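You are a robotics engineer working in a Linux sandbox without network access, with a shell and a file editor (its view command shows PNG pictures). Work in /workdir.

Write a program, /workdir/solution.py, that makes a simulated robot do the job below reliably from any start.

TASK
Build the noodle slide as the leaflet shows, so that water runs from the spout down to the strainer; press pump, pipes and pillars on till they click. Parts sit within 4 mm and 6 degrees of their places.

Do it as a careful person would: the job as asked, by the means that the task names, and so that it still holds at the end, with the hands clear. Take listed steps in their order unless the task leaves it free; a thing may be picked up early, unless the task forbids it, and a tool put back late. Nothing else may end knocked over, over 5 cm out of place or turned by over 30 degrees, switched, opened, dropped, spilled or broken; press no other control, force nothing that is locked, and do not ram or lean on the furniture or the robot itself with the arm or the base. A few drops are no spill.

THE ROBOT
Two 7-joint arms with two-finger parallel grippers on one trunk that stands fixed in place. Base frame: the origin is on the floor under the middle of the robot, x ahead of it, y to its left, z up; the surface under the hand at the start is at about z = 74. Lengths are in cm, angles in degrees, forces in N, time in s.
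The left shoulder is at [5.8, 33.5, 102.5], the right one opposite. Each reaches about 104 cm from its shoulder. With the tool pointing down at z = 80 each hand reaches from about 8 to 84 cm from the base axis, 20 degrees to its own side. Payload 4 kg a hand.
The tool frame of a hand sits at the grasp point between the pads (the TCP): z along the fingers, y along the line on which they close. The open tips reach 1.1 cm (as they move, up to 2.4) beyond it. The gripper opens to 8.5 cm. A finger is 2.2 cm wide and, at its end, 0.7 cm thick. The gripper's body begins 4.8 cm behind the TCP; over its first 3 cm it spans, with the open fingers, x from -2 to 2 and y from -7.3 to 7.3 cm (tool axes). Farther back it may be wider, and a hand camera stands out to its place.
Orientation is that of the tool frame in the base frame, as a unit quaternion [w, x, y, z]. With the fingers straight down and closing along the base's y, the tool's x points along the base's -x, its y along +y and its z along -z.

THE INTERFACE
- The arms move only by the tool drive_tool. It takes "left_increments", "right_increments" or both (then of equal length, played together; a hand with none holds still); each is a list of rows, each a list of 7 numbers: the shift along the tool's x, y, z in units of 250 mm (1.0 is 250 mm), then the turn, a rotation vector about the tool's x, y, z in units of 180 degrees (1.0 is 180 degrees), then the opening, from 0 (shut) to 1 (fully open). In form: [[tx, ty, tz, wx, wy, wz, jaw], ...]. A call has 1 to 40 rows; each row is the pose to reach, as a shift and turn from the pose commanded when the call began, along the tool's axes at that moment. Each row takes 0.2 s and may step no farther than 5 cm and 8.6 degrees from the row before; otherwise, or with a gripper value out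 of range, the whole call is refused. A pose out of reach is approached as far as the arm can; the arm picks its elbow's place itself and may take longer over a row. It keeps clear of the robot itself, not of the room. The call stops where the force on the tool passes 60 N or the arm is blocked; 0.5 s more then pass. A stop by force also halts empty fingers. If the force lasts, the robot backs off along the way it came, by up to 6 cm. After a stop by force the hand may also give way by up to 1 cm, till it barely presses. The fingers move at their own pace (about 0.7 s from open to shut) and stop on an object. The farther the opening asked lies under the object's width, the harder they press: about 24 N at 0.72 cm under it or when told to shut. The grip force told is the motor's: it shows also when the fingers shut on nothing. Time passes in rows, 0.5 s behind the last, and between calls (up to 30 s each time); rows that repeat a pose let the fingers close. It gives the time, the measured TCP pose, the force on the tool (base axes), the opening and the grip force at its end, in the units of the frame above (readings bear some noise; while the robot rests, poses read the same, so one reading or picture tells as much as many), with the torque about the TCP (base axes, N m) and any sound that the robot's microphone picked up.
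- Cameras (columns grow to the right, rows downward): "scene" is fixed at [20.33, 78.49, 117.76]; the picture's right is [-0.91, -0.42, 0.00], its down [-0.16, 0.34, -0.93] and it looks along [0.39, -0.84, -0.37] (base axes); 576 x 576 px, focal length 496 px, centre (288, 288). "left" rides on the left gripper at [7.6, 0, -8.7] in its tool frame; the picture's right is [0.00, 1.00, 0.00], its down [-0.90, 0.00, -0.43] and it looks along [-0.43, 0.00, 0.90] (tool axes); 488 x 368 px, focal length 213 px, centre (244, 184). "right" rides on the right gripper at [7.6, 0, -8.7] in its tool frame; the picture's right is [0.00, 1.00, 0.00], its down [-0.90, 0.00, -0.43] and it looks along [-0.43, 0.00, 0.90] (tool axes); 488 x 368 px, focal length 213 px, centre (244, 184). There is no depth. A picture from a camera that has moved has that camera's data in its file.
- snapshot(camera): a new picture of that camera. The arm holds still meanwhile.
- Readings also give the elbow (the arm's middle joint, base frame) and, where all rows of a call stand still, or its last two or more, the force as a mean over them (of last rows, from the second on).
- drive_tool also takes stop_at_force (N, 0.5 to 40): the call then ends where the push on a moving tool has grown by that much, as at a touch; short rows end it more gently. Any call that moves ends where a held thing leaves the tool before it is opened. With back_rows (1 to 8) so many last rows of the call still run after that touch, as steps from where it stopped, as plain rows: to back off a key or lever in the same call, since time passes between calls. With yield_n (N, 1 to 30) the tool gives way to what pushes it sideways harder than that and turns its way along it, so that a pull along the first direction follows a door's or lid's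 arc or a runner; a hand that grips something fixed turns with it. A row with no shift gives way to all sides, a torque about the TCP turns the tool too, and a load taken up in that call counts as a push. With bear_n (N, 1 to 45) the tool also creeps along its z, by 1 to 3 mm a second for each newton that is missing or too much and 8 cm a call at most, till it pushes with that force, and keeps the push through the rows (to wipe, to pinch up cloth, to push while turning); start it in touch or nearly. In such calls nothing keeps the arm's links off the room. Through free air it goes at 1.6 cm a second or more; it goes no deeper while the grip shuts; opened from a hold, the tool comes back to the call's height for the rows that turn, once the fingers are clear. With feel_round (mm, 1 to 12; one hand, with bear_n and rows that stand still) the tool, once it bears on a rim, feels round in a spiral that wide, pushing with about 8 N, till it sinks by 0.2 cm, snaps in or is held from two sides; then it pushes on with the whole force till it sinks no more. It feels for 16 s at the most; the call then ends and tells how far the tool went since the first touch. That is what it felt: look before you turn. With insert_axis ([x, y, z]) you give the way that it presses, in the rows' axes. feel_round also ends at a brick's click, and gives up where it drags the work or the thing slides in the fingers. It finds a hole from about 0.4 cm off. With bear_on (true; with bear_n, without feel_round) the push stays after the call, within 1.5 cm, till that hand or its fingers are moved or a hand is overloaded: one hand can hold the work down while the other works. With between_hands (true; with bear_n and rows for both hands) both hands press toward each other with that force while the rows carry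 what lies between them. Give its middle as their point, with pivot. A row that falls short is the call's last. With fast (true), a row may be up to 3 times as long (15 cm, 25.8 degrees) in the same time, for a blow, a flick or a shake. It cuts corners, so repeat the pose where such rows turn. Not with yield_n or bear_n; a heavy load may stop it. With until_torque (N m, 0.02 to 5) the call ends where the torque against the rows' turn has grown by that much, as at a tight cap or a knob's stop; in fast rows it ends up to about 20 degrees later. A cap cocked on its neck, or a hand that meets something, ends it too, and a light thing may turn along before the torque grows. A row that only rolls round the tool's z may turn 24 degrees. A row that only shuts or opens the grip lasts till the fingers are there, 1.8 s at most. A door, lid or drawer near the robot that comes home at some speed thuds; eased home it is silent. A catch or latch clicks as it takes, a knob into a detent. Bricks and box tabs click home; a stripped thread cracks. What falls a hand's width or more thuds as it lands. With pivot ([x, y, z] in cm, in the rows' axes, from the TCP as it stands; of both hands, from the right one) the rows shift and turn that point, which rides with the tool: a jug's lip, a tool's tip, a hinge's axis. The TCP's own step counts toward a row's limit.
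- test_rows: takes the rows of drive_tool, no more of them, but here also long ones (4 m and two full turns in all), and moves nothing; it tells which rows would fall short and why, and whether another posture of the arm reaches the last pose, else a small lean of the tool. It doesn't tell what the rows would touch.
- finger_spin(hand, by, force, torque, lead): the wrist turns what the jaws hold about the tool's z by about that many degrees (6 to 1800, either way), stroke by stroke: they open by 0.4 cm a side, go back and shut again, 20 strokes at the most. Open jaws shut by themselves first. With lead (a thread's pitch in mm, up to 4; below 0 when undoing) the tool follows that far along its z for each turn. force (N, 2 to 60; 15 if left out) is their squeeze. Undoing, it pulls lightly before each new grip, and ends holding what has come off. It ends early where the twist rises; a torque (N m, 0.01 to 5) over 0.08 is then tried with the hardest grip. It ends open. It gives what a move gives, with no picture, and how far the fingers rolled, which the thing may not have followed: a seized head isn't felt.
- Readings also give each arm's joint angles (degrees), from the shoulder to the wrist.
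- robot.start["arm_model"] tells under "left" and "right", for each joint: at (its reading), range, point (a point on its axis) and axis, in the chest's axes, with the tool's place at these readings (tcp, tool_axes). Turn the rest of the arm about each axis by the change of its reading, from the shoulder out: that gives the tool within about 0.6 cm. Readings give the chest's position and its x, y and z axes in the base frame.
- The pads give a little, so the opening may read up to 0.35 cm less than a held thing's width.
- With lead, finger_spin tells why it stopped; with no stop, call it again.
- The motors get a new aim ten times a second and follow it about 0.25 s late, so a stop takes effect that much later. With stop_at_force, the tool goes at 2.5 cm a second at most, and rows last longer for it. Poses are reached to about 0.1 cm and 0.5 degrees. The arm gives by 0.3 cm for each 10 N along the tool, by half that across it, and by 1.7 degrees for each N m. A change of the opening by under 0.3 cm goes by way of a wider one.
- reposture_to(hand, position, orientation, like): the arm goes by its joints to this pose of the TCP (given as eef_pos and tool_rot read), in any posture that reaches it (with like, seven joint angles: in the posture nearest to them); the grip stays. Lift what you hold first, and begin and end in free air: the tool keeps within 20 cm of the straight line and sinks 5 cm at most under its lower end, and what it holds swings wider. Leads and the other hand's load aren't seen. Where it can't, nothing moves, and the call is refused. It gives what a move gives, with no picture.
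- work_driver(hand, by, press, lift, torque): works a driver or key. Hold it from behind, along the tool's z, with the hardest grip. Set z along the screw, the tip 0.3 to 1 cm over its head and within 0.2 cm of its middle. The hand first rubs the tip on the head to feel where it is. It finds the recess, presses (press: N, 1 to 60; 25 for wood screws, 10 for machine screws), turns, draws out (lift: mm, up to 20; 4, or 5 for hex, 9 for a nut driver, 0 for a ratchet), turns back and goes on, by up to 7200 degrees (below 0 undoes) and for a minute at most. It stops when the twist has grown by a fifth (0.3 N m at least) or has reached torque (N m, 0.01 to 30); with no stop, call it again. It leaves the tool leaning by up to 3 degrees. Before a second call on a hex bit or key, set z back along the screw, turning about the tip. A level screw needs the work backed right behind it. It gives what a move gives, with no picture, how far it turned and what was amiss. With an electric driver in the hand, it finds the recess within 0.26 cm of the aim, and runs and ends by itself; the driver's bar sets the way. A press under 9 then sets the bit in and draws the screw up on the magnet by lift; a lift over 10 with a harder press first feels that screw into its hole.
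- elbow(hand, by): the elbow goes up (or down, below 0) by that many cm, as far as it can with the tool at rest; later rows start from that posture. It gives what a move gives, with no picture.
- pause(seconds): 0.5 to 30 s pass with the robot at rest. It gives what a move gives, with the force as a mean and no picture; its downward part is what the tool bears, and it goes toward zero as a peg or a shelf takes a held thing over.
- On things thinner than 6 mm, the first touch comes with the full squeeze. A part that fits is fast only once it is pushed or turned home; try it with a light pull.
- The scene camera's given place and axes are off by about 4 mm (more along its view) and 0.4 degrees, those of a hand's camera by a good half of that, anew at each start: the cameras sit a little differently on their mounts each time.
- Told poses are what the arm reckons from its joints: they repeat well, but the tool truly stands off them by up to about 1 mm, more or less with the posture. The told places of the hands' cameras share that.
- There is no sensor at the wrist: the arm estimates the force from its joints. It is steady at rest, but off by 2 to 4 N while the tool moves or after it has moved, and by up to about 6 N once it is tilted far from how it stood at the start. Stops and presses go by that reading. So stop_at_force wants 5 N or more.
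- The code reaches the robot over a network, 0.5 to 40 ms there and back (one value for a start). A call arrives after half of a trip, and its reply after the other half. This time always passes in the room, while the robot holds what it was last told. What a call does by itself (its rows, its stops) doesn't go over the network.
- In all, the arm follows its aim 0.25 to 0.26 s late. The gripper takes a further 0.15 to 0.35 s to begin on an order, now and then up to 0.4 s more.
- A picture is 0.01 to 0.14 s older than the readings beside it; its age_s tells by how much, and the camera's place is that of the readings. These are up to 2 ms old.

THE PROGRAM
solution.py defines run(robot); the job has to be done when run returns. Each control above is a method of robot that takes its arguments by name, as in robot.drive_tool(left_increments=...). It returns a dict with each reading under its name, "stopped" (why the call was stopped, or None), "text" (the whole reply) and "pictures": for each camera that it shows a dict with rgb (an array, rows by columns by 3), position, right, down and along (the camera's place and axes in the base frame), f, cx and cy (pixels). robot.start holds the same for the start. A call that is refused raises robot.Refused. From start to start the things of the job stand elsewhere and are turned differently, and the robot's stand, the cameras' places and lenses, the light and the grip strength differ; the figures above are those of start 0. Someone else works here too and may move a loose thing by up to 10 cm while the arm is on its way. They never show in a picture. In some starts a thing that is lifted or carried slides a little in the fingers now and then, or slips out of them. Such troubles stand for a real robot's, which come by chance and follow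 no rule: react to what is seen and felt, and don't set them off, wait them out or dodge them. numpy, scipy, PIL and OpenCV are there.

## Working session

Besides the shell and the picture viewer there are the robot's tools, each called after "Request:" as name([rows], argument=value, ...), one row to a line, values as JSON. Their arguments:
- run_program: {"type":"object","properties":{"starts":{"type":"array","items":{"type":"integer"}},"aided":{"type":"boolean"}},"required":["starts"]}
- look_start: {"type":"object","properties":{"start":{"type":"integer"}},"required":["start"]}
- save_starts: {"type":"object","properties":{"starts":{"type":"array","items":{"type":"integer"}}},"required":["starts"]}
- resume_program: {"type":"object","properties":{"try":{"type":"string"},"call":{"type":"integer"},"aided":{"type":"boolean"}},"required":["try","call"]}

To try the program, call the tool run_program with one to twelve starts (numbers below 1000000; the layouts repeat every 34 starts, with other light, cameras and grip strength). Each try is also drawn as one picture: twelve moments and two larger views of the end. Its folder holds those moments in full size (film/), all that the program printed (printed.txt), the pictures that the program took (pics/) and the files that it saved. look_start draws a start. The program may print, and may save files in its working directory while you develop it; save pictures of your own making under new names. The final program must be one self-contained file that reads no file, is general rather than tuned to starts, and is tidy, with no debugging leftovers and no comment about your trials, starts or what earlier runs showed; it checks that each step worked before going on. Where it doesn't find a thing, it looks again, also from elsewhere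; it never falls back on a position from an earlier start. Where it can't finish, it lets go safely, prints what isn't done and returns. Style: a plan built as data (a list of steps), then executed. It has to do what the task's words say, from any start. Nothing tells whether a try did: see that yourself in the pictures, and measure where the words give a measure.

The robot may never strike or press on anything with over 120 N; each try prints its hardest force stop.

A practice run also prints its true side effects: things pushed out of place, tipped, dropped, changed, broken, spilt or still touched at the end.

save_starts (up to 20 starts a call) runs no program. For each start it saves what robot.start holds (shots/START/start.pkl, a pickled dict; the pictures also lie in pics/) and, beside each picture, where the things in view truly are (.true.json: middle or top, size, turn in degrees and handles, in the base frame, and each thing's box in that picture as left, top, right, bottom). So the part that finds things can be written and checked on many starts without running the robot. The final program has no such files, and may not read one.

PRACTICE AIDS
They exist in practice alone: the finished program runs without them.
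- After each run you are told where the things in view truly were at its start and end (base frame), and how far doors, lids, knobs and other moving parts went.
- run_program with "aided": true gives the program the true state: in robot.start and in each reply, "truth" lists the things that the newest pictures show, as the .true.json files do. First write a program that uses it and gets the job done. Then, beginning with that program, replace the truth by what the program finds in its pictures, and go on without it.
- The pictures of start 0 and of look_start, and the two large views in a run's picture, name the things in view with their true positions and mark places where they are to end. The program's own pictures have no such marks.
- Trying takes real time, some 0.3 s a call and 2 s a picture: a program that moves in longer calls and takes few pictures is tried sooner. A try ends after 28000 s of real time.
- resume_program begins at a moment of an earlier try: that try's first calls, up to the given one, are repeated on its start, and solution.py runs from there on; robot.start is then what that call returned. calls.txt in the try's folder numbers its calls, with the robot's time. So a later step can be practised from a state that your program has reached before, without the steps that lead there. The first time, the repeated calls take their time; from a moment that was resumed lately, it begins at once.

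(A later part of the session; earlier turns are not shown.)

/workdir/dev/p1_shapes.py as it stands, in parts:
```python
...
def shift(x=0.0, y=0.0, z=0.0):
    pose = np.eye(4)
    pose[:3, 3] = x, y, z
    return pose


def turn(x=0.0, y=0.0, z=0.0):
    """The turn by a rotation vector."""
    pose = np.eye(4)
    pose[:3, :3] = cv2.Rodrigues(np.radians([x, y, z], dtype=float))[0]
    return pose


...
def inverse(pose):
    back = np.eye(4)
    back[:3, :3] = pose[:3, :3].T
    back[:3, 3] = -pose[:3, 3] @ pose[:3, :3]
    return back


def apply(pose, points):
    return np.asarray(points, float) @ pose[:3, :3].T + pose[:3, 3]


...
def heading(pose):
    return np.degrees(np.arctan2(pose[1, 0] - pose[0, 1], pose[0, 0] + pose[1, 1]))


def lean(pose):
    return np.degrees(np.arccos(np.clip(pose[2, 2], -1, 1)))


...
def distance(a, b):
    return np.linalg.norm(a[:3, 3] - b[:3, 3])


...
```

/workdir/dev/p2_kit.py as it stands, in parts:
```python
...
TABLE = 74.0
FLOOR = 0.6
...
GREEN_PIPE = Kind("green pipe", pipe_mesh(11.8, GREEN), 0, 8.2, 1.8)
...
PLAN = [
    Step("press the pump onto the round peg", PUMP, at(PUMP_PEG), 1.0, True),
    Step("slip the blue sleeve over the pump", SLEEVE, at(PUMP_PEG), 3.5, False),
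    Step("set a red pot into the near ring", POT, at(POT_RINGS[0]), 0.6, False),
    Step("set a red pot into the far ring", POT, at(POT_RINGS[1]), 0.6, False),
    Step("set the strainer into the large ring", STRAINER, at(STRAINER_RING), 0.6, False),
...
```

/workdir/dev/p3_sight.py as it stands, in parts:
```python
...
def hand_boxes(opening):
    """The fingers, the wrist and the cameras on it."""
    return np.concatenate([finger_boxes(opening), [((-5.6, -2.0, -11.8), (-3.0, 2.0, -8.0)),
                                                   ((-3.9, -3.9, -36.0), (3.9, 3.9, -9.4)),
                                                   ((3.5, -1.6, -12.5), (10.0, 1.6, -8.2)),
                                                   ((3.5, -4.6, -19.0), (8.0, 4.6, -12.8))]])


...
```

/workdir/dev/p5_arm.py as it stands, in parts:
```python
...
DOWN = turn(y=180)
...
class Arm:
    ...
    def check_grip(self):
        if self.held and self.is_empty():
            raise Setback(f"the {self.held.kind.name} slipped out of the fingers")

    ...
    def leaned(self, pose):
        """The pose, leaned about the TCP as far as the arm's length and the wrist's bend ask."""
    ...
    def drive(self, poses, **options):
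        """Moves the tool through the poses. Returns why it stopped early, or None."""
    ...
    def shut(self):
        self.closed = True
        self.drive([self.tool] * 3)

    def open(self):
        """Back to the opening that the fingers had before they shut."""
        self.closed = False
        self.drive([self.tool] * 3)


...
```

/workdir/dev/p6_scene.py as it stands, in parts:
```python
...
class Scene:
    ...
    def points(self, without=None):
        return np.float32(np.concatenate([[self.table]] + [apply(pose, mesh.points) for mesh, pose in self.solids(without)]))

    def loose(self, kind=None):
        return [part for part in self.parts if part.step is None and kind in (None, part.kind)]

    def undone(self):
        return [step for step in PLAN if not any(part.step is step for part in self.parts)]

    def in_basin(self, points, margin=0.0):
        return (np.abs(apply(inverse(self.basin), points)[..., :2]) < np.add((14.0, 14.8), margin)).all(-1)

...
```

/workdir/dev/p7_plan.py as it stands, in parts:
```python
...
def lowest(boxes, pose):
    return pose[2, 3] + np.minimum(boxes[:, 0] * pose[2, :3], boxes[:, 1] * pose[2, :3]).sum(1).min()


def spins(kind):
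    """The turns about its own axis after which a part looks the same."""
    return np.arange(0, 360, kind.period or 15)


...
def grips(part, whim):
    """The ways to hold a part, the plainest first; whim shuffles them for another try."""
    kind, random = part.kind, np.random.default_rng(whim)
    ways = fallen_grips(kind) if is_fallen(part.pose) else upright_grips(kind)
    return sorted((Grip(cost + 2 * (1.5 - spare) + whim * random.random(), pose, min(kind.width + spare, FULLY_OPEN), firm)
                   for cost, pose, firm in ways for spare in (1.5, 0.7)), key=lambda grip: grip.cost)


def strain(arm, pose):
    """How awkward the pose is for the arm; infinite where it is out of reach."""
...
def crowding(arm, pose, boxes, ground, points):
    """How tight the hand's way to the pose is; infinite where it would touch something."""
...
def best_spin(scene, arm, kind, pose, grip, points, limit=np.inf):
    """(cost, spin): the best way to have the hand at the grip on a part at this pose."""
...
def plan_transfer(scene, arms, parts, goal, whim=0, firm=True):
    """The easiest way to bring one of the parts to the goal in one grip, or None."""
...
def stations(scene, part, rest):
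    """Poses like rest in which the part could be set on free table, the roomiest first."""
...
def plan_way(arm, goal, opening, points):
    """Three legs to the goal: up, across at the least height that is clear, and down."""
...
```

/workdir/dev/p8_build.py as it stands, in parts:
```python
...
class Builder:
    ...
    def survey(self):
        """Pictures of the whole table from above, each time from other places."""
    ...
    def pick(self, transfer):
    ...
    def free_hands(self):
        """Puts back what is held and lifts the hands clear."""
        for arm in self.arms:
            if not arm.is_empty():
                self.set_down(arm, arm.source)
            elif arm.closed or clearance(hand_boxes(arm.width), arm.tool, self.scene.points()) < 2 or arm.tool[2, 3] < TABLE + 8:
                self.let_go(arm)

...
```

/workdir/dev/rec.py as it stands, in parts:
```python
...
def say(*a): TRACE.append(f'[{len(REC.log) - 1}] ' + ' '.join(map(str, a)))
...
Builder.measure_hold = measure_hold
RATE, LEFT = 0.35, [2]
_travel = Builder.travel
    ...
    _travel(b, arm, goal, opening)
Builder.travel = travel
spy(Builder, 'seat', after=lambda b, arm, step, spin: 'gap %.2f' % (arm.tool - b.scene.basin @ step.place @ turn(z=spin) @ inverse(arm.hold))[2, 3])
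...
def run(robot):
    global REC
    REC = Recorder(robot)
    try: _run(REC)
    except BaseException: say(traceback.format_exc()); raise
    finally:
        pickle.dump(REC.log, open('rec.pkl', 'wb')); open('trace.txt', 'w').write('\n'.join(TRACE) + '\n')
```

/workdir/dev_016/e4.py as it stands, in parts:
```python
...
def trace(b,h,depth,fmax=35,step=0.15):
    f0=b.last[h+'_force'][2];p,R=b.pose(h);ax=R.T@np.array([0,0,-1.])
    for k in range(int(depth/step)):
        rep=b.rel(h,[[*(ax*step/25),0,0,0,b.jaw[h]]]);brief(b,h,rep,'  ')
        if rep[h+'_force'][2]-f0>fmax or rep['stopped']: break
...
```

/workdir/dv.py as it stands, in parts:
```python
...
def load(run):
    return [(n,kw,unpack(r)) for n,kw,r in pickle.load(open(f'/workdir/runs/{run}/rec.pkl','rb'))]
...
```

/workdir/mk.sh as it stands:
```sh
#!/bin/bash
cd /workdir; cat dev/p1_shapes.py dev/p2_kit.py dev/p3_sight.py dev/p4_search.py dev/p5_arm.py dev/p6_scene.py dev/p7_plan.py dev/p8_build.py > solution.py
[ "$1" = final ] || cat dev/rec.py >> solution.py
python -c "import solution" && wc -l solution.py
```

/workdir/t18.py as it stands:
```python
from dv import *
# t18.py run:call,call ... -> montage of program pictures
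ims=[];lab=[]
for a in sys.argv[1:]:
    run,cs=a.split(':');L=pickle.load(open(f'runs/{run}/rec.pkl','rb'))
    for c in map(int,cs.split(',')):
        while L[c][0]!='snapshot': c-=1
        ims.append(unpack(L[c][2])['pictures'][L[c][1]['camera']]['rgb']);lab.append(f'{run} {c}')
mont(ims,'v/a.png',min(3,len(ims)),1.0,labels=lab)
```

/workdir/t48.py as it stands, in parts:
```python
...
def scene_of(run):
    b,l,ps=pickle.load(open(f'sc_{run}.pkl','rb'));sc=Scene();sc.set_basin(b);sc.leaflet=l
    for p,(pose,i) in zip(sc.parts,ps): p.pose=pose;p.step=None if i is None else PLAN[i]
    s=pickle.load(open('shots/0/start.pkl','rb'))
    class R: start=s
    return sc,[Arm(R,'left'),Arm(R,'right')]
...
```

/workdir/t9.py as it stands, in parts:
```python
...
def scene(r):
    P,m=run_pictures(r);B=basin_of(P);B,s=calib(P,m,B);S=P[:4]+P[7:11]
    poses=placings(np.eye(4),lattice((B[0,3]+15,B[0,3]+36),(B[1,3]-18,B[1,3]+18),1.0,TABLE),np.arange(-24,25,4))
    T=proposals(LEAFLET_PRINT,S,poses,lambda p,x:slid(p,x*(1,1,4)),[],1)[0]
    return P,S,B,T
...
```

```bash
cd /workdir && cat > t49.py <<'EOF'
from t48 import *
for run in sys.argv[1:]:
    sc,arms=scene_of(run);st=sc.undone()[0];p=sc.loose(st.kind)[0];pts=sc.points(p);print(run)
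    ok=[]
    for g in grips(p,0):
        for arm in arms:
            c,spin=best_spin(sc,arm,p.kind,p.pose,g,pts)
            if spin is not None: ok.append((round(g.cost+c,1),arm.name[0],spin,round(lean(g.pose@DOWN)),g.pose[:3,3].round(1).tolist(),g.opening))
    print(len(ok),sorted(ok)[:8])
    why=Counter()
    for g in grips(p,0):
        for arm in arms:
            for spin in spins(p.kind):
                pose=p.pose@turn(z=spin)@g.pose
                if lean(pose@DOWN)>56: continue
                b=hand_boxes(g.opening);ground=TABLE+FLOOR*sc.in_basin(p.pose[:3,3])
                why['strain' if strain(arm,pose)==np.inf else 'low' if lowest(b,pose)<=ground+.25 else 'crowd' if crowding(arm,pose,b,ground,pts)==np.inf else 'ok']+=1
    print(why)
    print([ (s[:2,3].round().tolist(), round(heading(s))) for s in itertools.islice(stations(sc,p,p.kind.fallen),40)][::8])
EOF
python t49.py 022_start37 022_start49 022_start70
```

```text
022_start37
70 [(np.float64(7.9), 'l', np.int64(180), 102, [1.2, 0.0, 2.1], 4.7), (np.float64(7.9), 'r', np.int64(0), 102, [-1.2, 0.0, 2.1], 4.7), (np.float64(8.0), 'l', np.int64(180), 102, [1.6, 0.0, 2.0], 4.7), (np.float64(8.0), 'r', np.int64(0), 102, [-1.6, 0.0, 2.0], 4.7), (np.float64(8.3), 'l', np.int64(0), 102, [-1.2, 0.0, 2.1], 4.7), (np.float64(8.4), 'l', np.int64(0), 102, [-1.6, 0.0, 2.0], 4.7), (np.float64(8.6), 'r', np.int64(0), 114, [-1.1, 0.0, 1.9], 4.7), (np.float64(8.7), 'l', np.int64(0), 114, [-1.1, 0.0, 1.9], 4.7)]
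Counter({'low': 224, 'ok': 70, 'strain': 64, 'crowd': 42})
[([44.0, -30.0], 0), ([38.0, -36.0], 0), ([47.0, -39.0], 0), ([32.0, -42.0], 0), ([44.0, -21.0], 0)]
022_start49
0 []
Counter({'strain': 400})
[([68.0, -24.0], 0), ([47.0, -36.0], 0), ([53.0, -42.0], 0), ([56.0, -33.0], 0), ([71.0, 45.0], 0)]
022_start70
0 []
Counter({'strain': 794, 'low': 28, 'crowd': 18})
[([41.0, -24.0], 0), ([26.0, -24.0], 0), ([35.0, -30.0], 0), ([47.0, -30.0], 0), ([26.0, -33.0], 0)]
```

```bash
cd /workdir && cat > t50.py <<'EOF'
# natural slip-outs of all runs: where, and how the part lay afterwards
import re,glob,pickle,numpy as np,os
for d in sorted(glob.glob('runs/0*')):
    if not os.path.exists(d+'/trace.txt') or d[5:8]<'010': continue
    tr=open(d+'/trace.txt').read();inj={int(x) for x in re.findall(r'\[(\d+)\] TEST DROP',tr)}
    ev=[(int(c),n) for c,n in re.findall(r'\[(\d+)\]\s+!! attempt the (.*) slipped out',tr) if not any(0<=int(c)-i<=3 for i in inj)]
    if not ev: continue
    L=pickle.load(open(d+'/rec.pkl','rb'));b=re.findall(r'track_basin -> \w+ <\[([^\]]*)\]',tr);b=np.array(b[0].split(),float)
    for c,n in ev:
        kw,r=L[c][1],L[c][2];h='left' if 'left_increments' in kw else 'right'
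        after=[t for l in L[c:c+22] for t in (l[2].get('truth') or []) if all(w in t['name'] for w in n.split())]
        a=after[-1] if after else None
        # where the carry began
        k=c
        while k>0 and L[k][0]!='snapshot': k-=1
        p0=L[k][2]['pictures'][L[k][1]['camera']]['position']
        print(d[5:],c,n,'at',(np.array(r[h+'_eef_pos'])-b).round(0),'calls since pick',c-k,'->',a and ((np.array(a['centre'])-b).round(1),a['tilt']))
EOF
python t50.py; python - <<'EOF'
import pickle
for run,n in (('022_start37','white pillar'),('022_start49','white pillar'),('022_start47','blue pillar'),('022_start70','red pillar')):
    L=pickle.load(open(f'/workdir/runs/{run}/rec.pkl','rb'))
    print([t for l in L[-30:] for t in (l[2].get('truth') or []) if t['name']==n][-1])
EOF
```

```text
018_start10 59 pump at [-5.  4.  9.] calls since pick 5 -> (array([-19.6,  -4.3,   2.4]), 0)
018_start10 134 red pot at [  7. -47.  19.] calls since pick 5 -> (array([-14.4, -35.4,   2. ]), 0)
019_start10 59 pump at [-4.  4.  9.] calls since pick 5 -> (array([-20.5,  -4.7,   2.4]), 0)
019_start10 134 red pot at [  7. -47.  19.] calls since pick 5 -> (array([-14.4, -35.5,   2. ]), 0)
019_start10 266 green pipe at [ 12. -33.  27.] calls since pick 6 -> (array([  5.7, -32.4,   1.1]), 93)
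020_start10 79 blue sleeve at [-4.  4. 11.] calls since pick 5 -> (array([-14.2, -43.6,   1.4]), 0)
020_start10 175 strainer at [-9.  9. 13.] calls since pick 5 -> (array([ -3.5, -22.7,   2. ]), 0)
020_start10 230 green pipe at [ 10. -33.  27.] calls since pick 6 -> (array([  5.4, -31.6,   1.1]), 93)
020_start10 323 white pillar at [ 1.  8. 10.] calls since pick 5 -> (array([ 19. , -31.5,   2.4]), 0)
020_start10 381 blue pillar at [-18. -21.  13.] calls since pick 6 -> (array([-22. , -18.8,   1.3]), 96)
020_start10 477 yellow pillar at [  1. -29.  17.] calls since pick 5 -> (array([  0.7, -29.6,   6.4]), 0)
020_start10 533 red pillar at [ -6. -25.  13.] calls since pick 7 -> (array([ -1.1, -26.7,   1.3]), 92)
020_start10 611 chute at [-12.  38.  23.] calls since pick 5 -> (array([20.2, 37.3,  2.4]), 0)
020_start10 645 chute at [-2. 29. 23.] calls since pick 5 -> (array([20.2, 37.3,  2.4]), 0)
020_start10 759 brown pipe at [ 23. -38.  29.] calls since pick 6 -> (array([ 18.9, -37.2,   1.1]), 95)
020_start39 56 pump at [  4. -30.  19.] calls since pick 1 -> (array([  3.9, -17.2,   1.8]), 90)
020_start39 126 pump at [ -2. -16.  19.] calls since pick 2 -> (array([ 10.1, -29.5,   1.8]), 90)
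020_start39 199 blue sleeve at [-4.  4. 11.] calls since pick 5 -> (array([-14.4, -34.2,   1.4]), 0)
020_start39 291 strainer at [-9.  9. 13.] calls since pick 5 -> (array([ -7.7, -20.8,   2. ]), 0)
020_start39 349 green pipe at [  6. -22.  18.] calls since pick 6 -> (array([  4.1, -17.4,   1.1]), 93)
020_start39 441 white pillar at [-18. -44.  20.] calls since pick 5 -> (array([-45. , -11.4, -68.2]), 105)
021_start38 55 pump at [ 12. -28.  21.] calls since pick 1 -> (array([ 11.3, -23.6,   1.8]), 90)
021_start38 125 pump at [-8. -3. 11.] calls since pick 2 -> (array([-15.7, -19. ,   1.8]), 90)
021_start38 372 white pillar at [ -8. -35.  19.] calls since pick 1 -> (array([ -8.7, -35.2,   2.4]), 0)
021_start39 228 red pillar at [19. -0. 33.] calls since pick 1 -> (array([18. , 10. ,  1.3]), 92)
021_start42 209 yellow pillar at [-2. -9. 21.] calls since pick 2 -> (array([  4.8, -16.9,   6.4]), 0)
021_start45 156 green pipe at [  4. -27.  16.] calls since pick 1 -> (array([  4.1, -27.4,   5.9]), 0)
021_start69 175 green pipe at [ -2. -14.  16.] calls since pick 2 -> (array([  0.6, -30.3,   5.9]), 0)
021_start69 379 brown pipe at [-2. -6. 29.] calls since pick 2 -> (array([  9.3, -21.2,   1.1]), 95)
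022_start44 205 white pillar at [ 6. -2. 19.] calls since pick 2 -> (array([  5.4, -11.9,   3. ]), 0)
022_start44 395 brown pipe at [ 20. -29.  29.] calls since pick 2 -> (array([ 31.2, -36.5,   1.1]), 95)
{'name': 'white pillar', 'centre': [57.5, 6.0, 75.9], 'size': [3.2, 3.2, 4.8], 'yaw': 174.0, 'tilt': 106, 'foot_top_z': [73.7, 78.1]}
{'name': 'white pillar', 'centre': [78.2, 0.7, 75.9], 'size': [3.2, 3.2, 4.8], 'yaw': -100.0, 'tilt': 106, 'foot_top_z': [73.7, 78.1]}
{'name': 'blue pillar', 'centre': [58.2, 7.2, 76.2], 'size': [3.2, 3.2, 8.8], 'yaw': 166.0, 'tilt': 98, 'foot_top_z': [73.5, 78.9]}
{'name': 'red pillar', 'centre': [83.8, -17.2, 75.3], 'size': [3.2, 3.2, 16.8], 'yaw': -175.0, 'tilt': 92, 'foot_top_z': [73.3, 77.3]}
```

```bash
cd /workdir && cp -r dev dev_022 && python - <<'EOF'
s=open('dev/rec.py').read()
a=s.index("RATE, LEFT");b=s.index("Builder.travel = travel")
s=s[:a]+'''RATE, LEFT, SCATTER = 0.0, [2], True
def drop_on_way(b, arm, goal):
    rng = np.random.default_rng(int(abs(arm.tool[0, 3] * 1000 + arm.tool[1, 3] * 77)))
    way = sum(map(list, plan_way(arm, goal, arm.opening, b.scene.points(arm.held))), [])
    out = np.array([(np.abs(apply(inverse(b.scene.basin), p[:3, 3]))[:2] - 14.4).max() for p in way])
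    k = int(np.clip(np.argmax(out < rng.uniform(-2, 14)), 1, len(way) - 2))
    arm.drive(way[:k]); arm.closed = False; arm.drive(way[k:k + 4]); say('TEST DROP', arm.held.kind.name, way[k][:3, 3] - b.scene.basin[:3, 3]); arm.shut(); arm.check_grip()
_travel = Builder.travel
def travel(b, arm, goal, opening=None):
    rng = np.random.default_rng(int(abs(arm.tool[0, 3] * 1000 + arm.tool[1, 3] * 77)) + 1)
    if arm.held and LEFT[0] and any(s.clicks and s.kind is arm.held.kind for s in PLAN) and distance(arm.tool, goal) > 8 and b.scene.in_basin(goal[:3, 3]) and rng.random() < RATE:
        LEFT[0] -= 1
        drop_on_way(b, arm, goal)
    _travel(b, arm, goal, opening)
_attempt = Builder.attempt
def attempt(b, step, whim):
    if SCATTER and step.kind is GREEN_PIPE:
        for st in PLAN[5:]:
            if not st.clicks: continue
            try:
                goal = b.scene.basin @ st.place
                t = plan_transfer(b.scene, b.arms, [p for p in b.scene.loose(st.kind) if p.pose is not None], goal, 0)
                if not t: continue
                b.pick(t); drop_on_way(b, t.arm, t.arm.leaned(shift(z=4) @ goal @ turn(z=t.place_spin) @ inverse(t.arm.hold)))
            except Setback: b.free_hands()
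        say('SCATTERED'); b.survey(); b.survey(); raise SystemExit
    _attempt(b, step, whim)
Builder.attempt = attempt
'''+s[b:]
s=s.replace("    except BaseException: say","    except SystemExit: pass\n    except BaseException: say")
open('dev/rec.py','w').write(s)
EOF
./mk.sh
```

```text
1600 solution.py
```

Request:
run_program(starts=[68,71,72,74,76,77,78,79], aided=true)

```text
start 68: the program ran to its end; ended at 380 s after 265 calls; force stops 0; side effects: none; picture: runs/023_start68/film.png
truly, at the start (base frame, cm): green chute middle [43.9, 25.0, 76.4], turned -95.0 degrees; green chute middle [51.9, 25.4, 76.4], turned 83.0 degrees; green chute middle [64.8, 28.3, 76.4], turned -90.0 degrees; green chute middle [77.9, 29.8, 76.4], turned 175.0 degrees; blue filter sleeve middle [45.6, -48.0, 75.4], turned 57.0 degrees; water spout middle [32.8, 11.6, 75.6], turned 100.0 degrees; noodle strainer middle [47.4, -27.0, 76.0], turned 156.0 degrees; red relish pot middle [76.4, -41.1, 76.0], turned 156.0 degrees; red relish pot middle [41.2, -40.0, 76.0], turned -26.0 degrees; red pillar middle [71.2, 16.9, 82.4], turned -177.0 degrees; yellow pillar middle [66.8, -32.4, 80.4], turned 148.0 degrees; blue pillar middle [74.8, -19.2, 78.4], turned 27.0 degrees; white pillar middle [73.0, -29.0, 76.4], turned 11.0 degrees; little white pump middle [37.9, -16.7, 76.4], turned 70.0 degrees; long green pipe middle [51.9, -35.3, 79.9], turned -97.0 degrees; short brown pipe middle [76.2, -6.8, 78.3], turned -81.0 degrees
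truly, at the end (base frame, cm): green chute middle [43.9, 25.0, 76.4], turned -95.0 degrees; green chute middle [51.6, 25.4, 76.4], turned 79.0 degrees; green chute middle [64.8, 28.5, 76.4], turned -91.0 degrees; green chute middle [77.9, 29.8, 76.4], turned 175.0 degrees; blue filter sleeve middle [52.1, 1.5, 76.0], turned 56.0 degrees; water spout middle [32.8, 11.6, 75.6], turned 100.0 degrees; noodle strainer middle [47.4, 6.5, 76.6], turned 107.0 degrees; red relish pot middle [54.4, -5.6, 76.6], turned -139.0 degrees; red relish pot middle [60.0, -3.4, 76.6], turned 9.0 degrees; red pillar middle [59.5, 21.0, 75.3], turned -70.0 degrees; yellow pillar middle [59.2, -29.6, 75.3], turned 170.0 degrees; blue pillar middle [75.0, -19.3, 78.4], turned 23.0 degrees; white pillar middle [80.7, -29.7, 75.3], turned -176.0 degrees; little white pump middle [52.0, 1.5, 77.0], turned 78.0 degrees; long green pipe middle [50.9, -20.5, 77.4], turned -124.0 degrees; short brown pipe middle [77.0, -6.6, 78.3], turned -127.0 degrees

start 71: the program ran to its end; ended at 380 s after 253 calls; force stops 0; side effects: none; picture: runs/023_start71/film.png
truly, at the start (base frame, cm): green chute middle [40.5, 28.6, 76.4], turned -86.0 degrees; green chute middle [47.7, 41.3, 76.4], turned -93.0 degrees; green chute middle [54.6, 29.0, 76.4], turned -92.0 degrees; green chute middle [73.6, 33.3, 76.4], turned 18.0 degrees; blue filter sleeve middle [33.2, -15.5, 75.4], turned -73.0 degrees; water spout middle [34.1, 20.6, 75.6], turned 88.0 degrees; noodle strainer middle [48.5, -20.4, 76.0], turned -77.0 degrees; red relish pot middle [41.3, -30.7, 76.0], turned -98.0 degrees; red relish pot middle [39.7, -39.8, 76.0], turned -133.0 degrees; red pillar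 middle [68.1, -24.4, 82.4], turned -140.0 degrees; yellow pillar middle [61.2, -33.1, 80.4], turned -55.0 degrees; blue pillar middle [69.5, -12.9, 78.4], turned 23.0 degrees; white pillar middle [68.4, -30.2, 76.4], turned 86.0 degrees; little white pump middle [49.8, -32.7, 76.4], turned -174.0 degrees; long green pipe middle [54.9, -35.6, 79.9], turned -90.0 degrees; short brown pipe middle [59.9, -26.1, 78.3], turned 60.0 degrees
truly, at the end (base frame, cm): green chute middle [40.5, 28.6, 76.4], turned -86.0 degrees; green chute middle [47.7, 41.3, 76.4], turned -93.0 degrees; green chute middle [54.6, 29.0, 76.4], turned -92.0 degrees; green chute middle [73.6, 33.3, 76.4], turned 18.0 degrees; blue filter sleeve middle [47.1, 6.5, 76.0], turned -1.0 degrees; water spout middle [34.1, 20.6, 75.6], turned 88.0 degrees; noodle strainer middle [42.4, 11.5, 76.6], turned -75.0 degrees; red relish pot middle [49.2, -0.6, 76.6], turned -46.0 degrees; red relish pot middle [55.0, 1.6, 76.6], turned -98.0 degrees; red pillar middle [54.9, -7.0, 76.6], turned 78.0 degrees; yellow pillar middle [64.7, -17.2, 75.3], turned -113.0 degrees; blue pillar middle [70.0, -12.8, 78.4], turned 28.0 degrees; white pillar middle [68.4, -30.2, 76.4], turned 86.0 degrees; little white pump middle [47.0, 6.5, 77.0], turned -129.0 degrees; long green pipe middle [52.1, -15.8, 77.4], turned -20.0 degrees; short brown pipe middle [58.1, -18.1, 75.1], turned 2.0 degrees

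start 72: the program ran to its end; ended at 382 s after 262 calls; force stops 0; side effects: none; picture: runs/023_start72/film.png
truly, at the start (base frame, cm): green chute middle [51.7, 22.8, 76.4], turned -85.0 degrees; green chute middle [58.6, 25.4, 76.4], turned 90.0 degrees; green chute middle [65.9, 27.9, 76.4], turned 89.0 degrees; green chute middle [81.6, 20.9, 76.4], turned -10.0 degrees; blue filter sleeve middle [43.1, -40.7, 75.4], turned -161.0 degrees; water spout middle [44.6, 18.1, 75.6], turned 103.0 degrees; noodle strainer middle [50.9, -25.3, 76.0], turned -67.0 degrees; red relish pot middle [83.3, -37.5, 76.0], turned 7.0 degrees; red relish pot middle [52.1, -51.6, 76.0], turned 138.0 degrees; red pillar middle [65.6, -31.1, 82.4], turned -70.0 degrees; yellow pillar middle [66.8, -24.3, 80.4], turned -160.0 degrees; blue pillar middle [67.6, -47.7, 78.4], turned -33.0 degrees; white pillar middle [53.1, -38.2, 76.4], turned 162.0 degrees; little white pump middle [73.1, -31.4, 76.4], turned -160.0 degrees; long green pipe middle [69.0, -39.8, 79.9], turned -85.0 degrees; short brown pipe middle [63.6, -39.5, 78.3], turned 118.0 degrees
truly, at the end (base frame, cm): green chute middle [51.7, 22.8, 76.4], turned -85.0 degrees; green chute middle [58.6, 25.4, 76.4], turned 90.0 degrees; green chute middle [65.9, 27.9, 76.4], turned 89.0 degrees; green chute middle [81.6, 20.9, 76.4], turned -10.0 degrees; blue filter sleeve middle [56.9, 1.5, 76.0], turned -165.0 degrees; water spout middle [44.6, 18.1, 75.6], turned 103.0 degrees; noodle strainer middle [52.3, 6.5, 76.6], turned -123.0 degrees; red relish pot middle [64.9, -3.5, 76.6], turned 27.0 degrees; red relish pot middle [59.2, -5.7, 76.6], turned -144.0 degrees; red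 pillar middle [54.0, -8.1, 76.5], turned -170.0 degrees; yellow pillar middle [62.8, -14.9, 81.0], turned -100.0 degrees; blue pillar middle [61.2, -9.9, 76.3], turned -111.0 degrees; white pillar middle [54.4, -28.5, 76.4], turned 171.0 degrees; little white pump middle [57.0, 1.5, 77.0], turned -111.0 degrees; long green pipe middle [71.0, -9.7, 75.7], turned 30.0 degrees; short brown pipe middle [59.6, -15.1, 78.9], turned 162.0 degrees

start 74: the program ran to its end; ended at 443 s after 295 calls; force stops 0; side effects: none; picture: runs/023_start74/film.png
truly, at the start (base frame, cm): green chute middle [40.7, 21.4, 76.4], turned -81.0 degrees; green chute middle [49.6, 19.8, 76.4], turned 90.0 degrees; green chute middle [56.5, 17.9, 76.4], turned -94.0 degrees; green chute middle [70.0, 30.2, 76.4], turned -91.0 degrees; blue filter sleeve middle [36.4, -39.2, 75.4], turned -21.0 degrees; water spout middle [32.8, 20.3, 75.6], turned 82.0 degrees; noodle strainer middle [63.4, -33.7, 76.0], turned -8.0 degrees; red relish pot middle [60.0, -50.8, 76.0], turned -174.0 degrees; red relish pot middle [33.4, -52.0, 76.0], turned -99.0 degrees; red pillar middle [51.1, -59.3, 82.4], turned 88.0 degrees; yellow pillar middle [43.6, -38.3, 80.4], turned -43.0 degrees; blue pillar middle [39.8, -54.0, 78.4], turned -99.0 degrees; white pillar middle [41.8, -26.8, 76.4], turned -137.0 degrees; little white pump middle [32.9, -6.4, 76.4], turned 127.0 degrees; long green pipe middle [57.6, -44.0, 79.9], turned -56.0 degrees; short brown pipe middle [71.3, -11.6, 78.3], turned -114.0 degrees
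truly, at the end (base frame, cm): green chute middle [40.7, 21.4, 76.4], turned -81.0 degrees; green chute middle [49.6, 19.8, 76.4], turned 90.0 degrees; green chute middle [56.5, 17.9, 76.4], turned -94.0 degrees; green chute middle [70.0, 30.2, 76.4], turned -91.0 degrees; blue filter sleeve middle [47.0, -3.6, 76.0], turned -8.0 degrees; water spout middle [32.8, 20.3, 75.6], turned 82.0 degrees; noodle strainer middle [42.4, 1.5, 76.6], turned -49.0 degrees; red relish pot middle [49.3, -10.6, 76.6], turned -98.0 degrees; red relish pot middle [55.0, -8.4, 76.6], turned -42.0 degrees; red pillar middle [42.0, -11.3, 75.9], turned -78.0 degrees; yellow pillar middle [43.0, -36.8, 75.3], turned -22.0 degrees; blue pillar middle [54.8, -19.6, 79.0], turned -77.0 degrees; white pillar middle [46.5, -16.4, 77.0], turned -121.0 degrees; little white pump middle [47.0, -3.5, 77.0], turned 142.0 degrees; long green pipe middle [51.0, -19.2, 80.5], turned -40.0 degrees; short brown pipe middle [69.4, -11.4, 78.3], turned -124.0 degrees
set a red pot into the near ring: the red pot isn't where it was

start 76: the program ran to its end; ended at 378 s after 263 calls; force stops 0; side effects: none; picture: runs/023_start76/film.png
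truly, at the start (base frame, cm): green chute middle [46.8, 23.6, 76.4], turned -94.0 degrees; green chute middle [54.2, 19.8, 76.4], turned 94.0 degrees; green chute middle [61.1, 21.8, 76.4], turned -93.0 degrees; green chute middle [79.5, 27.6, 76.4], turned 65.0 degrees; blue filter sleeve middle [67.0, -51.7, 75.4], turned -42.0 degrees; water spout middle [38.5, 28.9, 75.6], turned 124.0 degrees; noodle strainer middle [47.0, -32.9, 76.0], turned 31.0 degrees; red relish pot middle [52.6, -45.8, 76.0], turned -128.0 degrees; red relish pot middle [44.0, -46.4, 76.0], turned 85.0 degrees; red pillar middle [37.7, -31.0, 82.4], turned 125.0 degrees; yellow pillar middle [78.3, -47.2, 80.4], turned -136.0 degrees; blue pillar middle [75.2, -11.8, 78.4], turned 160.0 degrees; white pillar middle [36.1, -40.4, 76.4], turned -59.0 degrees; little white pump middle [75.3, -32.7, 76.4], turned 123.0 degrees; long green pipe middle [61.9, -41.5, 79.9], turned -97.0 degrees; short brown pipe middle [64.1, -32.9, 78.3], turned 161.0 degrees
truly, at the end (base frame, cm): green chute middle [46.8, 23.6, 76.4], turned -94.0 degrees; green chute middle [54.2, 19.8, 76.4], turned 94.0 degrees; green chute middle [61.1, 21.8, 76.4], turned -93.0 degrees; green chute middle [79.5, 27.6, 76.4], turned 65.0 degrees; blue filter sleeve middle [52.0, -3.6, 76.0], turned -46.0 degrees; water spout middle [38.5, 28.9, 75.6], turned 124.0 degrees; noodle strainer middle [47.4, 1.5, 76.6], turned -20.0 degrees; red relish pot middle [59.9, -8.4, 76.6], turned -78.0 degrees; red relish pot middle [54.3, -10.6, 76.6], turned 161.0 degrees; red pillar middle [37.5, -30.9, 82.4], turned 126.0 degrees; yellow pillar middle [49.2, -16.4, 75.9], turned 61.0 degrees; blue pillar middle [74.4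, -14.7, 75.3], turned 45.0 degrees; white pillar middle [58.7, -41.0, 76.4], turned -42.0 degrees; little white pump middle [52.0, -3.5, 77.0], turned 127.0 degrees; long green pipe middle [62.2, -13.1, 75.7], turned 39.0 degrees; short brown pipe middle [63.7, -30.5, 75.1], turned -146.0 degrees

start 77: the program ran to its end; ended at 422 s after 287 calls; force stops 0; side effects: none; picture: runs/023_start77/film.png
truly, at the start (base frame, cm): green chute middle [43.7, 35.1, 76.4], turned 77.0 degrees; green chute middle [53.0, 35.5, 76.4], turned 93.0 degrees; green chute middle [61.5, 38.0, 76.4], turned -86.0 degrees; green chute middle [81.8, 40.2, 76.4], turned -10.0 degrees; blue filter sleeve middle [41.8, -40.0, 75.4], turned -136.0 degrees; water spout middle [36.8, 10.5, 75.6], turned 98.0 degrees; noodle strainer middle [51.5, -19.1, 76.0], turned -4.0 degrees; red relish pot middle [36.5, -4.7, 76.0], turned -17.0 degrees; red relish pot middle [62.1, -14.0, 76.0], turned -106.0 degrees; red pillar middle [75.0, -25.2, 82.4], turned 92.0 degrees; yellow pillar middle [52.0, -27.8, 80.4], turned -26.0 degrees; blue pillar middle [72.2, -15.5, 78.4], turned -26.0 degrees; white pillar middle [79.5, -17.3, 76.4], turned 61.0 degrees; little white pump middle [41.9, -30.8, 76.4], turned -104.0 degrees; long green pipe middle [60.9, -21.5, 79.9], turned -123.0 degrees; short brown pipe middle [62.5, -31.5, 78.3], turned 124.0 degrees
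truly, at the end (base frame, cm): green chute middle [43.7, 35.1, 76.4], turned 77.0 degrees; green chute middle [53.0, 35.5, 76.4], turned 93.0 degrees; green chute middle [61.5, 38.0, 76.4], turned -86.0 degrees; green chute middle [81.8, 40.2, 76.4], turned -10.0 degrees; blue filter sleeve middle [52.1, 11.5, 76.0], turned -134.0 degrees; water spout middle [36.8, 10.5, 75.6], turned 98.0 degrees; noodle strainer middle [47.4, 16.5, 76.6], turned 1.0 degrees; red relish pot middle [54.3, 4.5, 76.6], turned -6.0 degrees; red relish pot middle [59.9, 6.6, 76.6], turned -84.0 degrees; red pillar middle [63.4, 5.9, 76.7], turned 155.0 degrees; yellow pillar middle [53.4, -14.8, 80.4], turned -10.0 degrees; blue pillar middle [64.5, -0.9, 75.9], turned 29.0 degrees; white pillar middle [79.9, -17.1, 76.4], turned 65.0 degrees; little white pump middle [52.0, 11.5, 77.0], turned -111.0 degrees; long green pipe middle [55.8, -4.8, 80.5], turned -77.0 degrees; short brown pipe middle [58.0, 2.1, 78.0], turned -138.0 degrees
set a red pot into the far ring: the red pot isn't where it was

start 78: the program ran to its end; ended at 429 s after 295 calls; force stops 0; side effects: none; picture: runs/023_start78/film.png
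truly, at the start (base frame, cm): green chute middle [39.2, 34.7, 76.4], turned 113.0 degrees; green chute middle [49.8, 26.0, 76.4], turned 90.0 degrees; green chute middle [57.2, 28.2, 76.4], turned -84.0 degrees; green chute middle [71.8, 34.3, 76.4], turned -30.0 degrees; blue filter sleeve middle [37.3, -46.7, 75.4], turned -114.0 degrees; water spout middle [30.9, 1.0, 75.6], turned 157.0 degrees; noodle strainer middle [48.7, -24.2, 76.0], turned 166.0 degrees; red relish pot middle [58.2, -49.9, 76.0], turned -157.0 degrees; red relish pot middle [37.1, -38.4, 76.0], turned -49.0 degrees; red pillar middle [62.4, -30.1, 82.4], turned -60.0 degrees; yellow pillar middle [52.3, -32.6, 80.4], turned 18.0 degrees; blue pillar middle [33.1, -26.9, 78.4], turned -53.0 degrees; white pillar middle [70.7, -34.6, 76.4], turned -7.0 degrees; little white pump middle [31.9, -7.3, 76.4], turned -101.0 degrees; long green pipe middle [63.1, -39.1, 79.9], turned -122.0 degrees; short brown pipe middle [75.9, -39.1, 78.3], turned 15.0 degrees
truly, at the end (base frame, cm): green chute middle [39.2, 34.7, 76.4], turned 113.0 degrees; green chute middle [49.8, 26.0, 76.4], turned 90.0 degrees; green chute middle [57.2, 28.2, 76.4], turned -84.0 degrees; green chute middle [71.8, 34.3, 76.4], turned -30.0 degrees; blue filter sleeve middle [47.0, 1.5, 76.0], turned -94.0 degrees; water spout middle [30.9, 1.0, 75.6], turned 157.0 degrees; noodle strainer middle [42.3, 6.5, 76.6], turned 73.0 degrees; red relish pot middle [49.2, -5.6, 76.6], turned -91.0 degrees; red relish pot middle [54.9, -3.4, 76.6], turned -15.0 degrees; red pillar middle [52.6, -6.7, 79.0], turned 1.0 degrees; yellow pillar middle [62.2, -26.2, 75.3], turned -15.0 degrees; blue pillar middle [44.9,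 -6.9, 75.9], turned 85.0 degrees; white pillar middle [65.3, -21.7, 76.4], turned -14.0 degrees; little white pump middle [47.0, 1.5, 77.0], turned -68.0 degrees; long green pipe middle [57.0, -33.7, 75.1], turned 162.0 degrees; short brown pipe middle [57.6, -12.4, 78.9], turned 41.0 degrees
set a red pot into the near ring: the red pot isn't where it was

start 79: the program ran to its end; ended at 748 s after 283 calls; force stops 0; side effects: none; picture: runs/023_start79/film.png
truly, at the start (base frame, cm): green chute middle [40.4, 33.8, 76.4], turned -83.0 degrees; green chute middle [49.6, 39.0, 76.4], turned 88.0 degrees; green chute middle [56.2, 35.2, 76.4], turned -91.0 degrees; green chute middle [65.7, 35.1, 76.4], turned 103.0 degrees; blue filter sleeve middle [33.1, -24.3, 75.4], turned -17.0 degrees; water spout middle [31.9, 40.4, 75.6], turned 74.0 degrees; noodle strainer middle [65.4, -24.4, 76.0], turned -165.0 degrees; red relish pot middle [38.0, -39.7, 76.0], turned -111.0 degrees; red relish pot middle [62.9, -34.8, 76.0], turned 129.0 degrees; red pillar middle [46.4, -14.5, 82.4], turned 27.0 degrees; yellow pillar middle [70.1, 4.7, 80.4], turned -30.0 degrees; blue pillar middle [54.0, -34.4, 78.4], turned -171.0 degrees; white pillar middle [39.8, -26.8, 76.4], turned -166.0 degrees; little white pump middle [49.9, -22.3, 76.4], turned 99.0 degrees; long green pipe middle [55.7, -20.4, 79.9], turned -102.0 degrees; short brown pipe middle [53.0, -41.2, 78.3], turned -58.0 degrees
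truly, at the end (base frame, cm): green chute middle [40.4, 33.8, 76.4], turned -83.0 degrees; green chute middle [49.6, 39.0, 76.4], turned 88.0 degrees; green chute middle [56.2, 35.2, 76.4], turned -91.0 degrees; green chute middle [65.7, 35.1, 76.4], turned 103.0 degrees; blue filter sleeve middle [33.1, -24.3, 75.4], turned -17.0 degrees; water spout middle [31.9, 40.4, 75.6], turned 74.0 degrees; noodle strainer middle [65.4, -24.4, 76.0], turned -165.0 degrees; red relish pot middle [38.0, -39.7, 76.0], turned -111.0 degrees; red relish pot middle [62.9, -34.8, 76.0], turned 129.0 degrees; red pillar middle [46.4, -14.5, 82.4], turned 27.0 degrees; yellow pillar middle [70.1, 4.7, 80.4], turned -30.0 degrees; blue pillar middle [54.0, -34.4, 78.4], turned -171.0 degrees; white pillar middle [39.8, -26.8, 76.4], turned -166.0 degrees; little white pump middle [49.9, -22.3, 76.4], turned 99.0 degrees; long green pipe middle [55.7, -20.4, 79.9], turned -102.0 degrees; short brown pipe middle [53.0, -41.2, 78.3], turned -58.0 degrees
press the pump onto the round peg: the pump isn't to be seen
press the pump onto the round peg: the pump isn't to be seen
press the pump onto the round peg: the pump isn't to be seen
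press the pump onto the round peg: the pump isn't to be seen
press the pump onto the round peg: the pump isn't to be seen
press the pump onto the round peg: the pump isn't where it was
press the pump onto the round peg: the pump isn't to be seen
press the pump onto the round peg: the pump isn't where it was
press the pump onto the round peg: the pump isn't to be seen
press the pump onto the round peg: the pump isn't to be seen
press the pump onto the round peg: the pump isn't where it was
press the pump onto the round peg: the pump isn't to be seen
not done: press the pump onto the round peg
not done: slip the blue sleeve over the pump
not done: set a red pot into the near ring
not done: set a red pot into the far ring
not done: set the strainer into the large ring
not done: press the green pipe onto the pump
not done: press the white pillar onto the white peg
not done: press the blue pillar onto the blue peg
not done: press the yellow pillar onto the yellow peg
not done: press the red pillar onto the red peg
not done: set a chute on the white pillar
not done: set a chute on the blue pillar
not done: set a chute on the yellow pillar
not done: set a chute on the red pillar
not done: press the brown pipe onto the green pipe
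not done: set the spout on the brown pipe, over the top chute
```

```bash
cd /workdir; head -40 runs/023_start79/trace.txt | cut -c1-420; python t18.py 023_start79:4,8,16,18,20,22
```

```text
[20]     calibrate ->  <[51.44  6.76 74.  ] yaw-0.2 lean0.0>[ 0.02 -0.04 -0.44  0.22  0.24  0.11][-0.06 -0.   -0.2  -0.45 -0.05 -0.36] 
[20]     find_parts ->  chute:[49.7 38.9] chute:[56.2 34.9] chute:[65.6 34.9] chute:[40.4 33.5] red pot:[ 63.  -34.9] red pot:[ 38.2 -39.8] red pillar:[ 46.4 -14.8] yellow pillar:[70.1  4.4] blue sleeve:[ 32.9 -24.7] blue pillar:[ 54.1 -34.6] brown pipe:[ 53.1 -41.2] green pipe:[ 55.6 -20.7] spout:[31.1 38. ] strainer:[ 65.3 -24.6] pump:None white pillar:None 54s
[38]     find_parts ->  chute:[49.6 38.9] chute:[56.2 34.9] chute:[65.6 34.9] chute:[40.4 33.5] red pot:[ 62.9 -34.9] red pot:[ 38.1 -39.8] red pillar:[ 46.3 -14.8] yellow pillar:[70.   4.4] blue sleeve:[ 33.  -24.6] blue pillar:[ 54.  -34.5] brown pipe:[ 53.1 -41.3] green pipe:[ 55.6 -20.6] spout:[31.1 38. ] strainer:[ 65.3 -24.6] pump:None white pillar:None 37s
[62]     calibrate ->  <[51.46  6.94 74.  ] yaw-0.1 lean0.0>[-0.18 -0.16 -0.31  0.09  0.32  0.07][-0.3   0.25 -0.43 -0.1   0.12 -0.17] 
[62] attempt  press the pump onto the round peg 0
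[62]    !! attempt the pump isn't to be seen
[64] look_again 
[82]     track_basin -> True <[51.5   6.89 74.  ] yaw-0.1 lean0.0> 
[82]     find_parts ->  chute:[49.6 39. ] chute:[56.2 35. ] chute:[65.6 35.1] chute:[40.4 33.5] red pot:[ 62.9 -35. ] red pot:[ 38.  -39.9] red pillar:[ 46.3 -14.6] yellow pillar:[70.1  4.6] blue sleeve:[ 33.  -24.4] blue pillar:[ 54.  -34.5] brown pipe:[ 53.  -41.3] green pipe:[ 55.6 -20.5] spout:[31.3 38.1] strainer:[ 65.3 -24.5] pump:None white pillar:None 20s
[82] attempt  press the pump onto the round peg 0
[82]    !! attempt the pump isn't to be seen
[82] look_again 
[100]     track_basin -> True <[51.52  6.9  74.  ] yaw-0.1 lean0.0> 
[100]     find_parts ->  chute:[49.6 39. ] chute:[56.2 35. ] chute:[65.6 35.1] chute:[40.3 33.6] red pot:[ 62.8 -35. ] red pot:[ 37.9 -39.8] red pillar:[ 46.3 -14.6] yellow pillar:[70.1  4.6] blue sleeve:[ 33.1 -24.4] blue pillar:[ 54.  -34.5] brown pipe:[ 52.9 -41.3] green pipe:[ 55.6 -20.5] spout:[31.3 38.1] strainer:[ 65.3 -24.5] pump:None white pillar:[ 39.8 -26.8] 17s
[100] attempt  press the pump onto the round peg 1
[100]    !! attempt the pump isn't to be seen
[100] look_again 
[111]     unwind ->  [-31.1   6.3   1.6  93.8  -0.1  80.    7.6] 
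[119]     track_basin -> True <[51.52  6.91 74.  ] yaw-0.2 lean0.0> 
[119]     find_parts ->  chute:[49.6 39. ] chute:[56.2 35. ] chute:[65.6 35.1] chute:[40.4 33.6] red pot:[ 62.9 -35. ] red pot:[ 38.  -39.8] red pillar:[ 46.3 -14.6] yellow pillar:[70.1  4.6] blue sleeve:[ 33.  -24.5] blue pillar:[ 54.  -34.4] brown pipe:[ 53.  -41.2] green pipe:[ 55.7 -20.5] spout:[31.3 38.1] strainer:[ 65.3 -24.5] pump:None white pillar:None 17s
[119] attempt  press the pump onto the round peg 1
[119]    !! attempt the pump isn't to be seen
[119] look_again 
[137]     track_basin -> True <[51.51  6.89 74.  ] yaw-0.1 lean0.0> 
[137]     find_parts ->  chute:[49.6 39. ] chute:[56.3 35. ] chute:[65.6 35. ] chute:[40.4 33.6] red pot:[ 62.9 -35. ] red pot:[ 37.9 -39.8] red pillar:[ 46.3 -14.6] yellow pillar:[70.1  4.6] blue sleeve:[ 33.  -24.5] blue pillar:[ 54.  -34.5] brown pipe:[ 53.  -41.3] green pipe:[ 55.6 -20.5] spout:[31.3 38.1] strainer:[ 65.3 -24.5] pump:None white pillar:None 17s
[137] attempt  press the pump onto the round peg 2
[137]    !! attempt the pump isn't to be seen
[137] look_again 
[139]     unwind ->  [-28.2   6.    5.4  93.8  -1.1  79.9   9.1] 
[156]     track_basin -> True <[51.5   6.91 74.  ] yaw-0.1 lean0.0> 
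[156]     find_parts ->  chute:[49.6 39. ] chute:[56.2 35. ] chute:[65.6 35. ] chute:[40.4 33.6] red pot:[ 62.8 -35. ] red pot:[ 37.9 -39.7] red pillar:[ 46.3 -14.6] yellow pillar:[70.   4.7] blue sleeve:[ 33.1 -24.4] blue pillar:[ 53.9 -34.5] brown pipe:[ 53.  -41.2] green pipe:[ 55.6 -20.5] spout:[31.3 38.1] strainer:[ 65.3 -24.5] pump:[52.8 15.6] white pillar:[53.4 15.8] 17s
[156] attempt  press the pump onto the round peg 2
[156] pick  T(6.0 left pump <[52.66 15.39 74.6 ] yaw0.3 lean0.0> tilt6 o5.1 [0. 0. 3.] 180 165)
[160]     relocate ->  pump<[54.32 15.46 74.6 ] yaw-179.7 lean0.0> 
[160]    !! pick the pump isn't where it was
[160]    !! fit_part the pump isn't where it was
[160]    !! attempt the pump isn't where it was
[160] look_again 
[171]     unwind ->  [-28.3   6.2   4.5  93.7  -0.3  80.3   7.9] 
[179]     track_basin -> True <[51.52  6.91 74.  ] yaw-0.1 lean0.0> 
```

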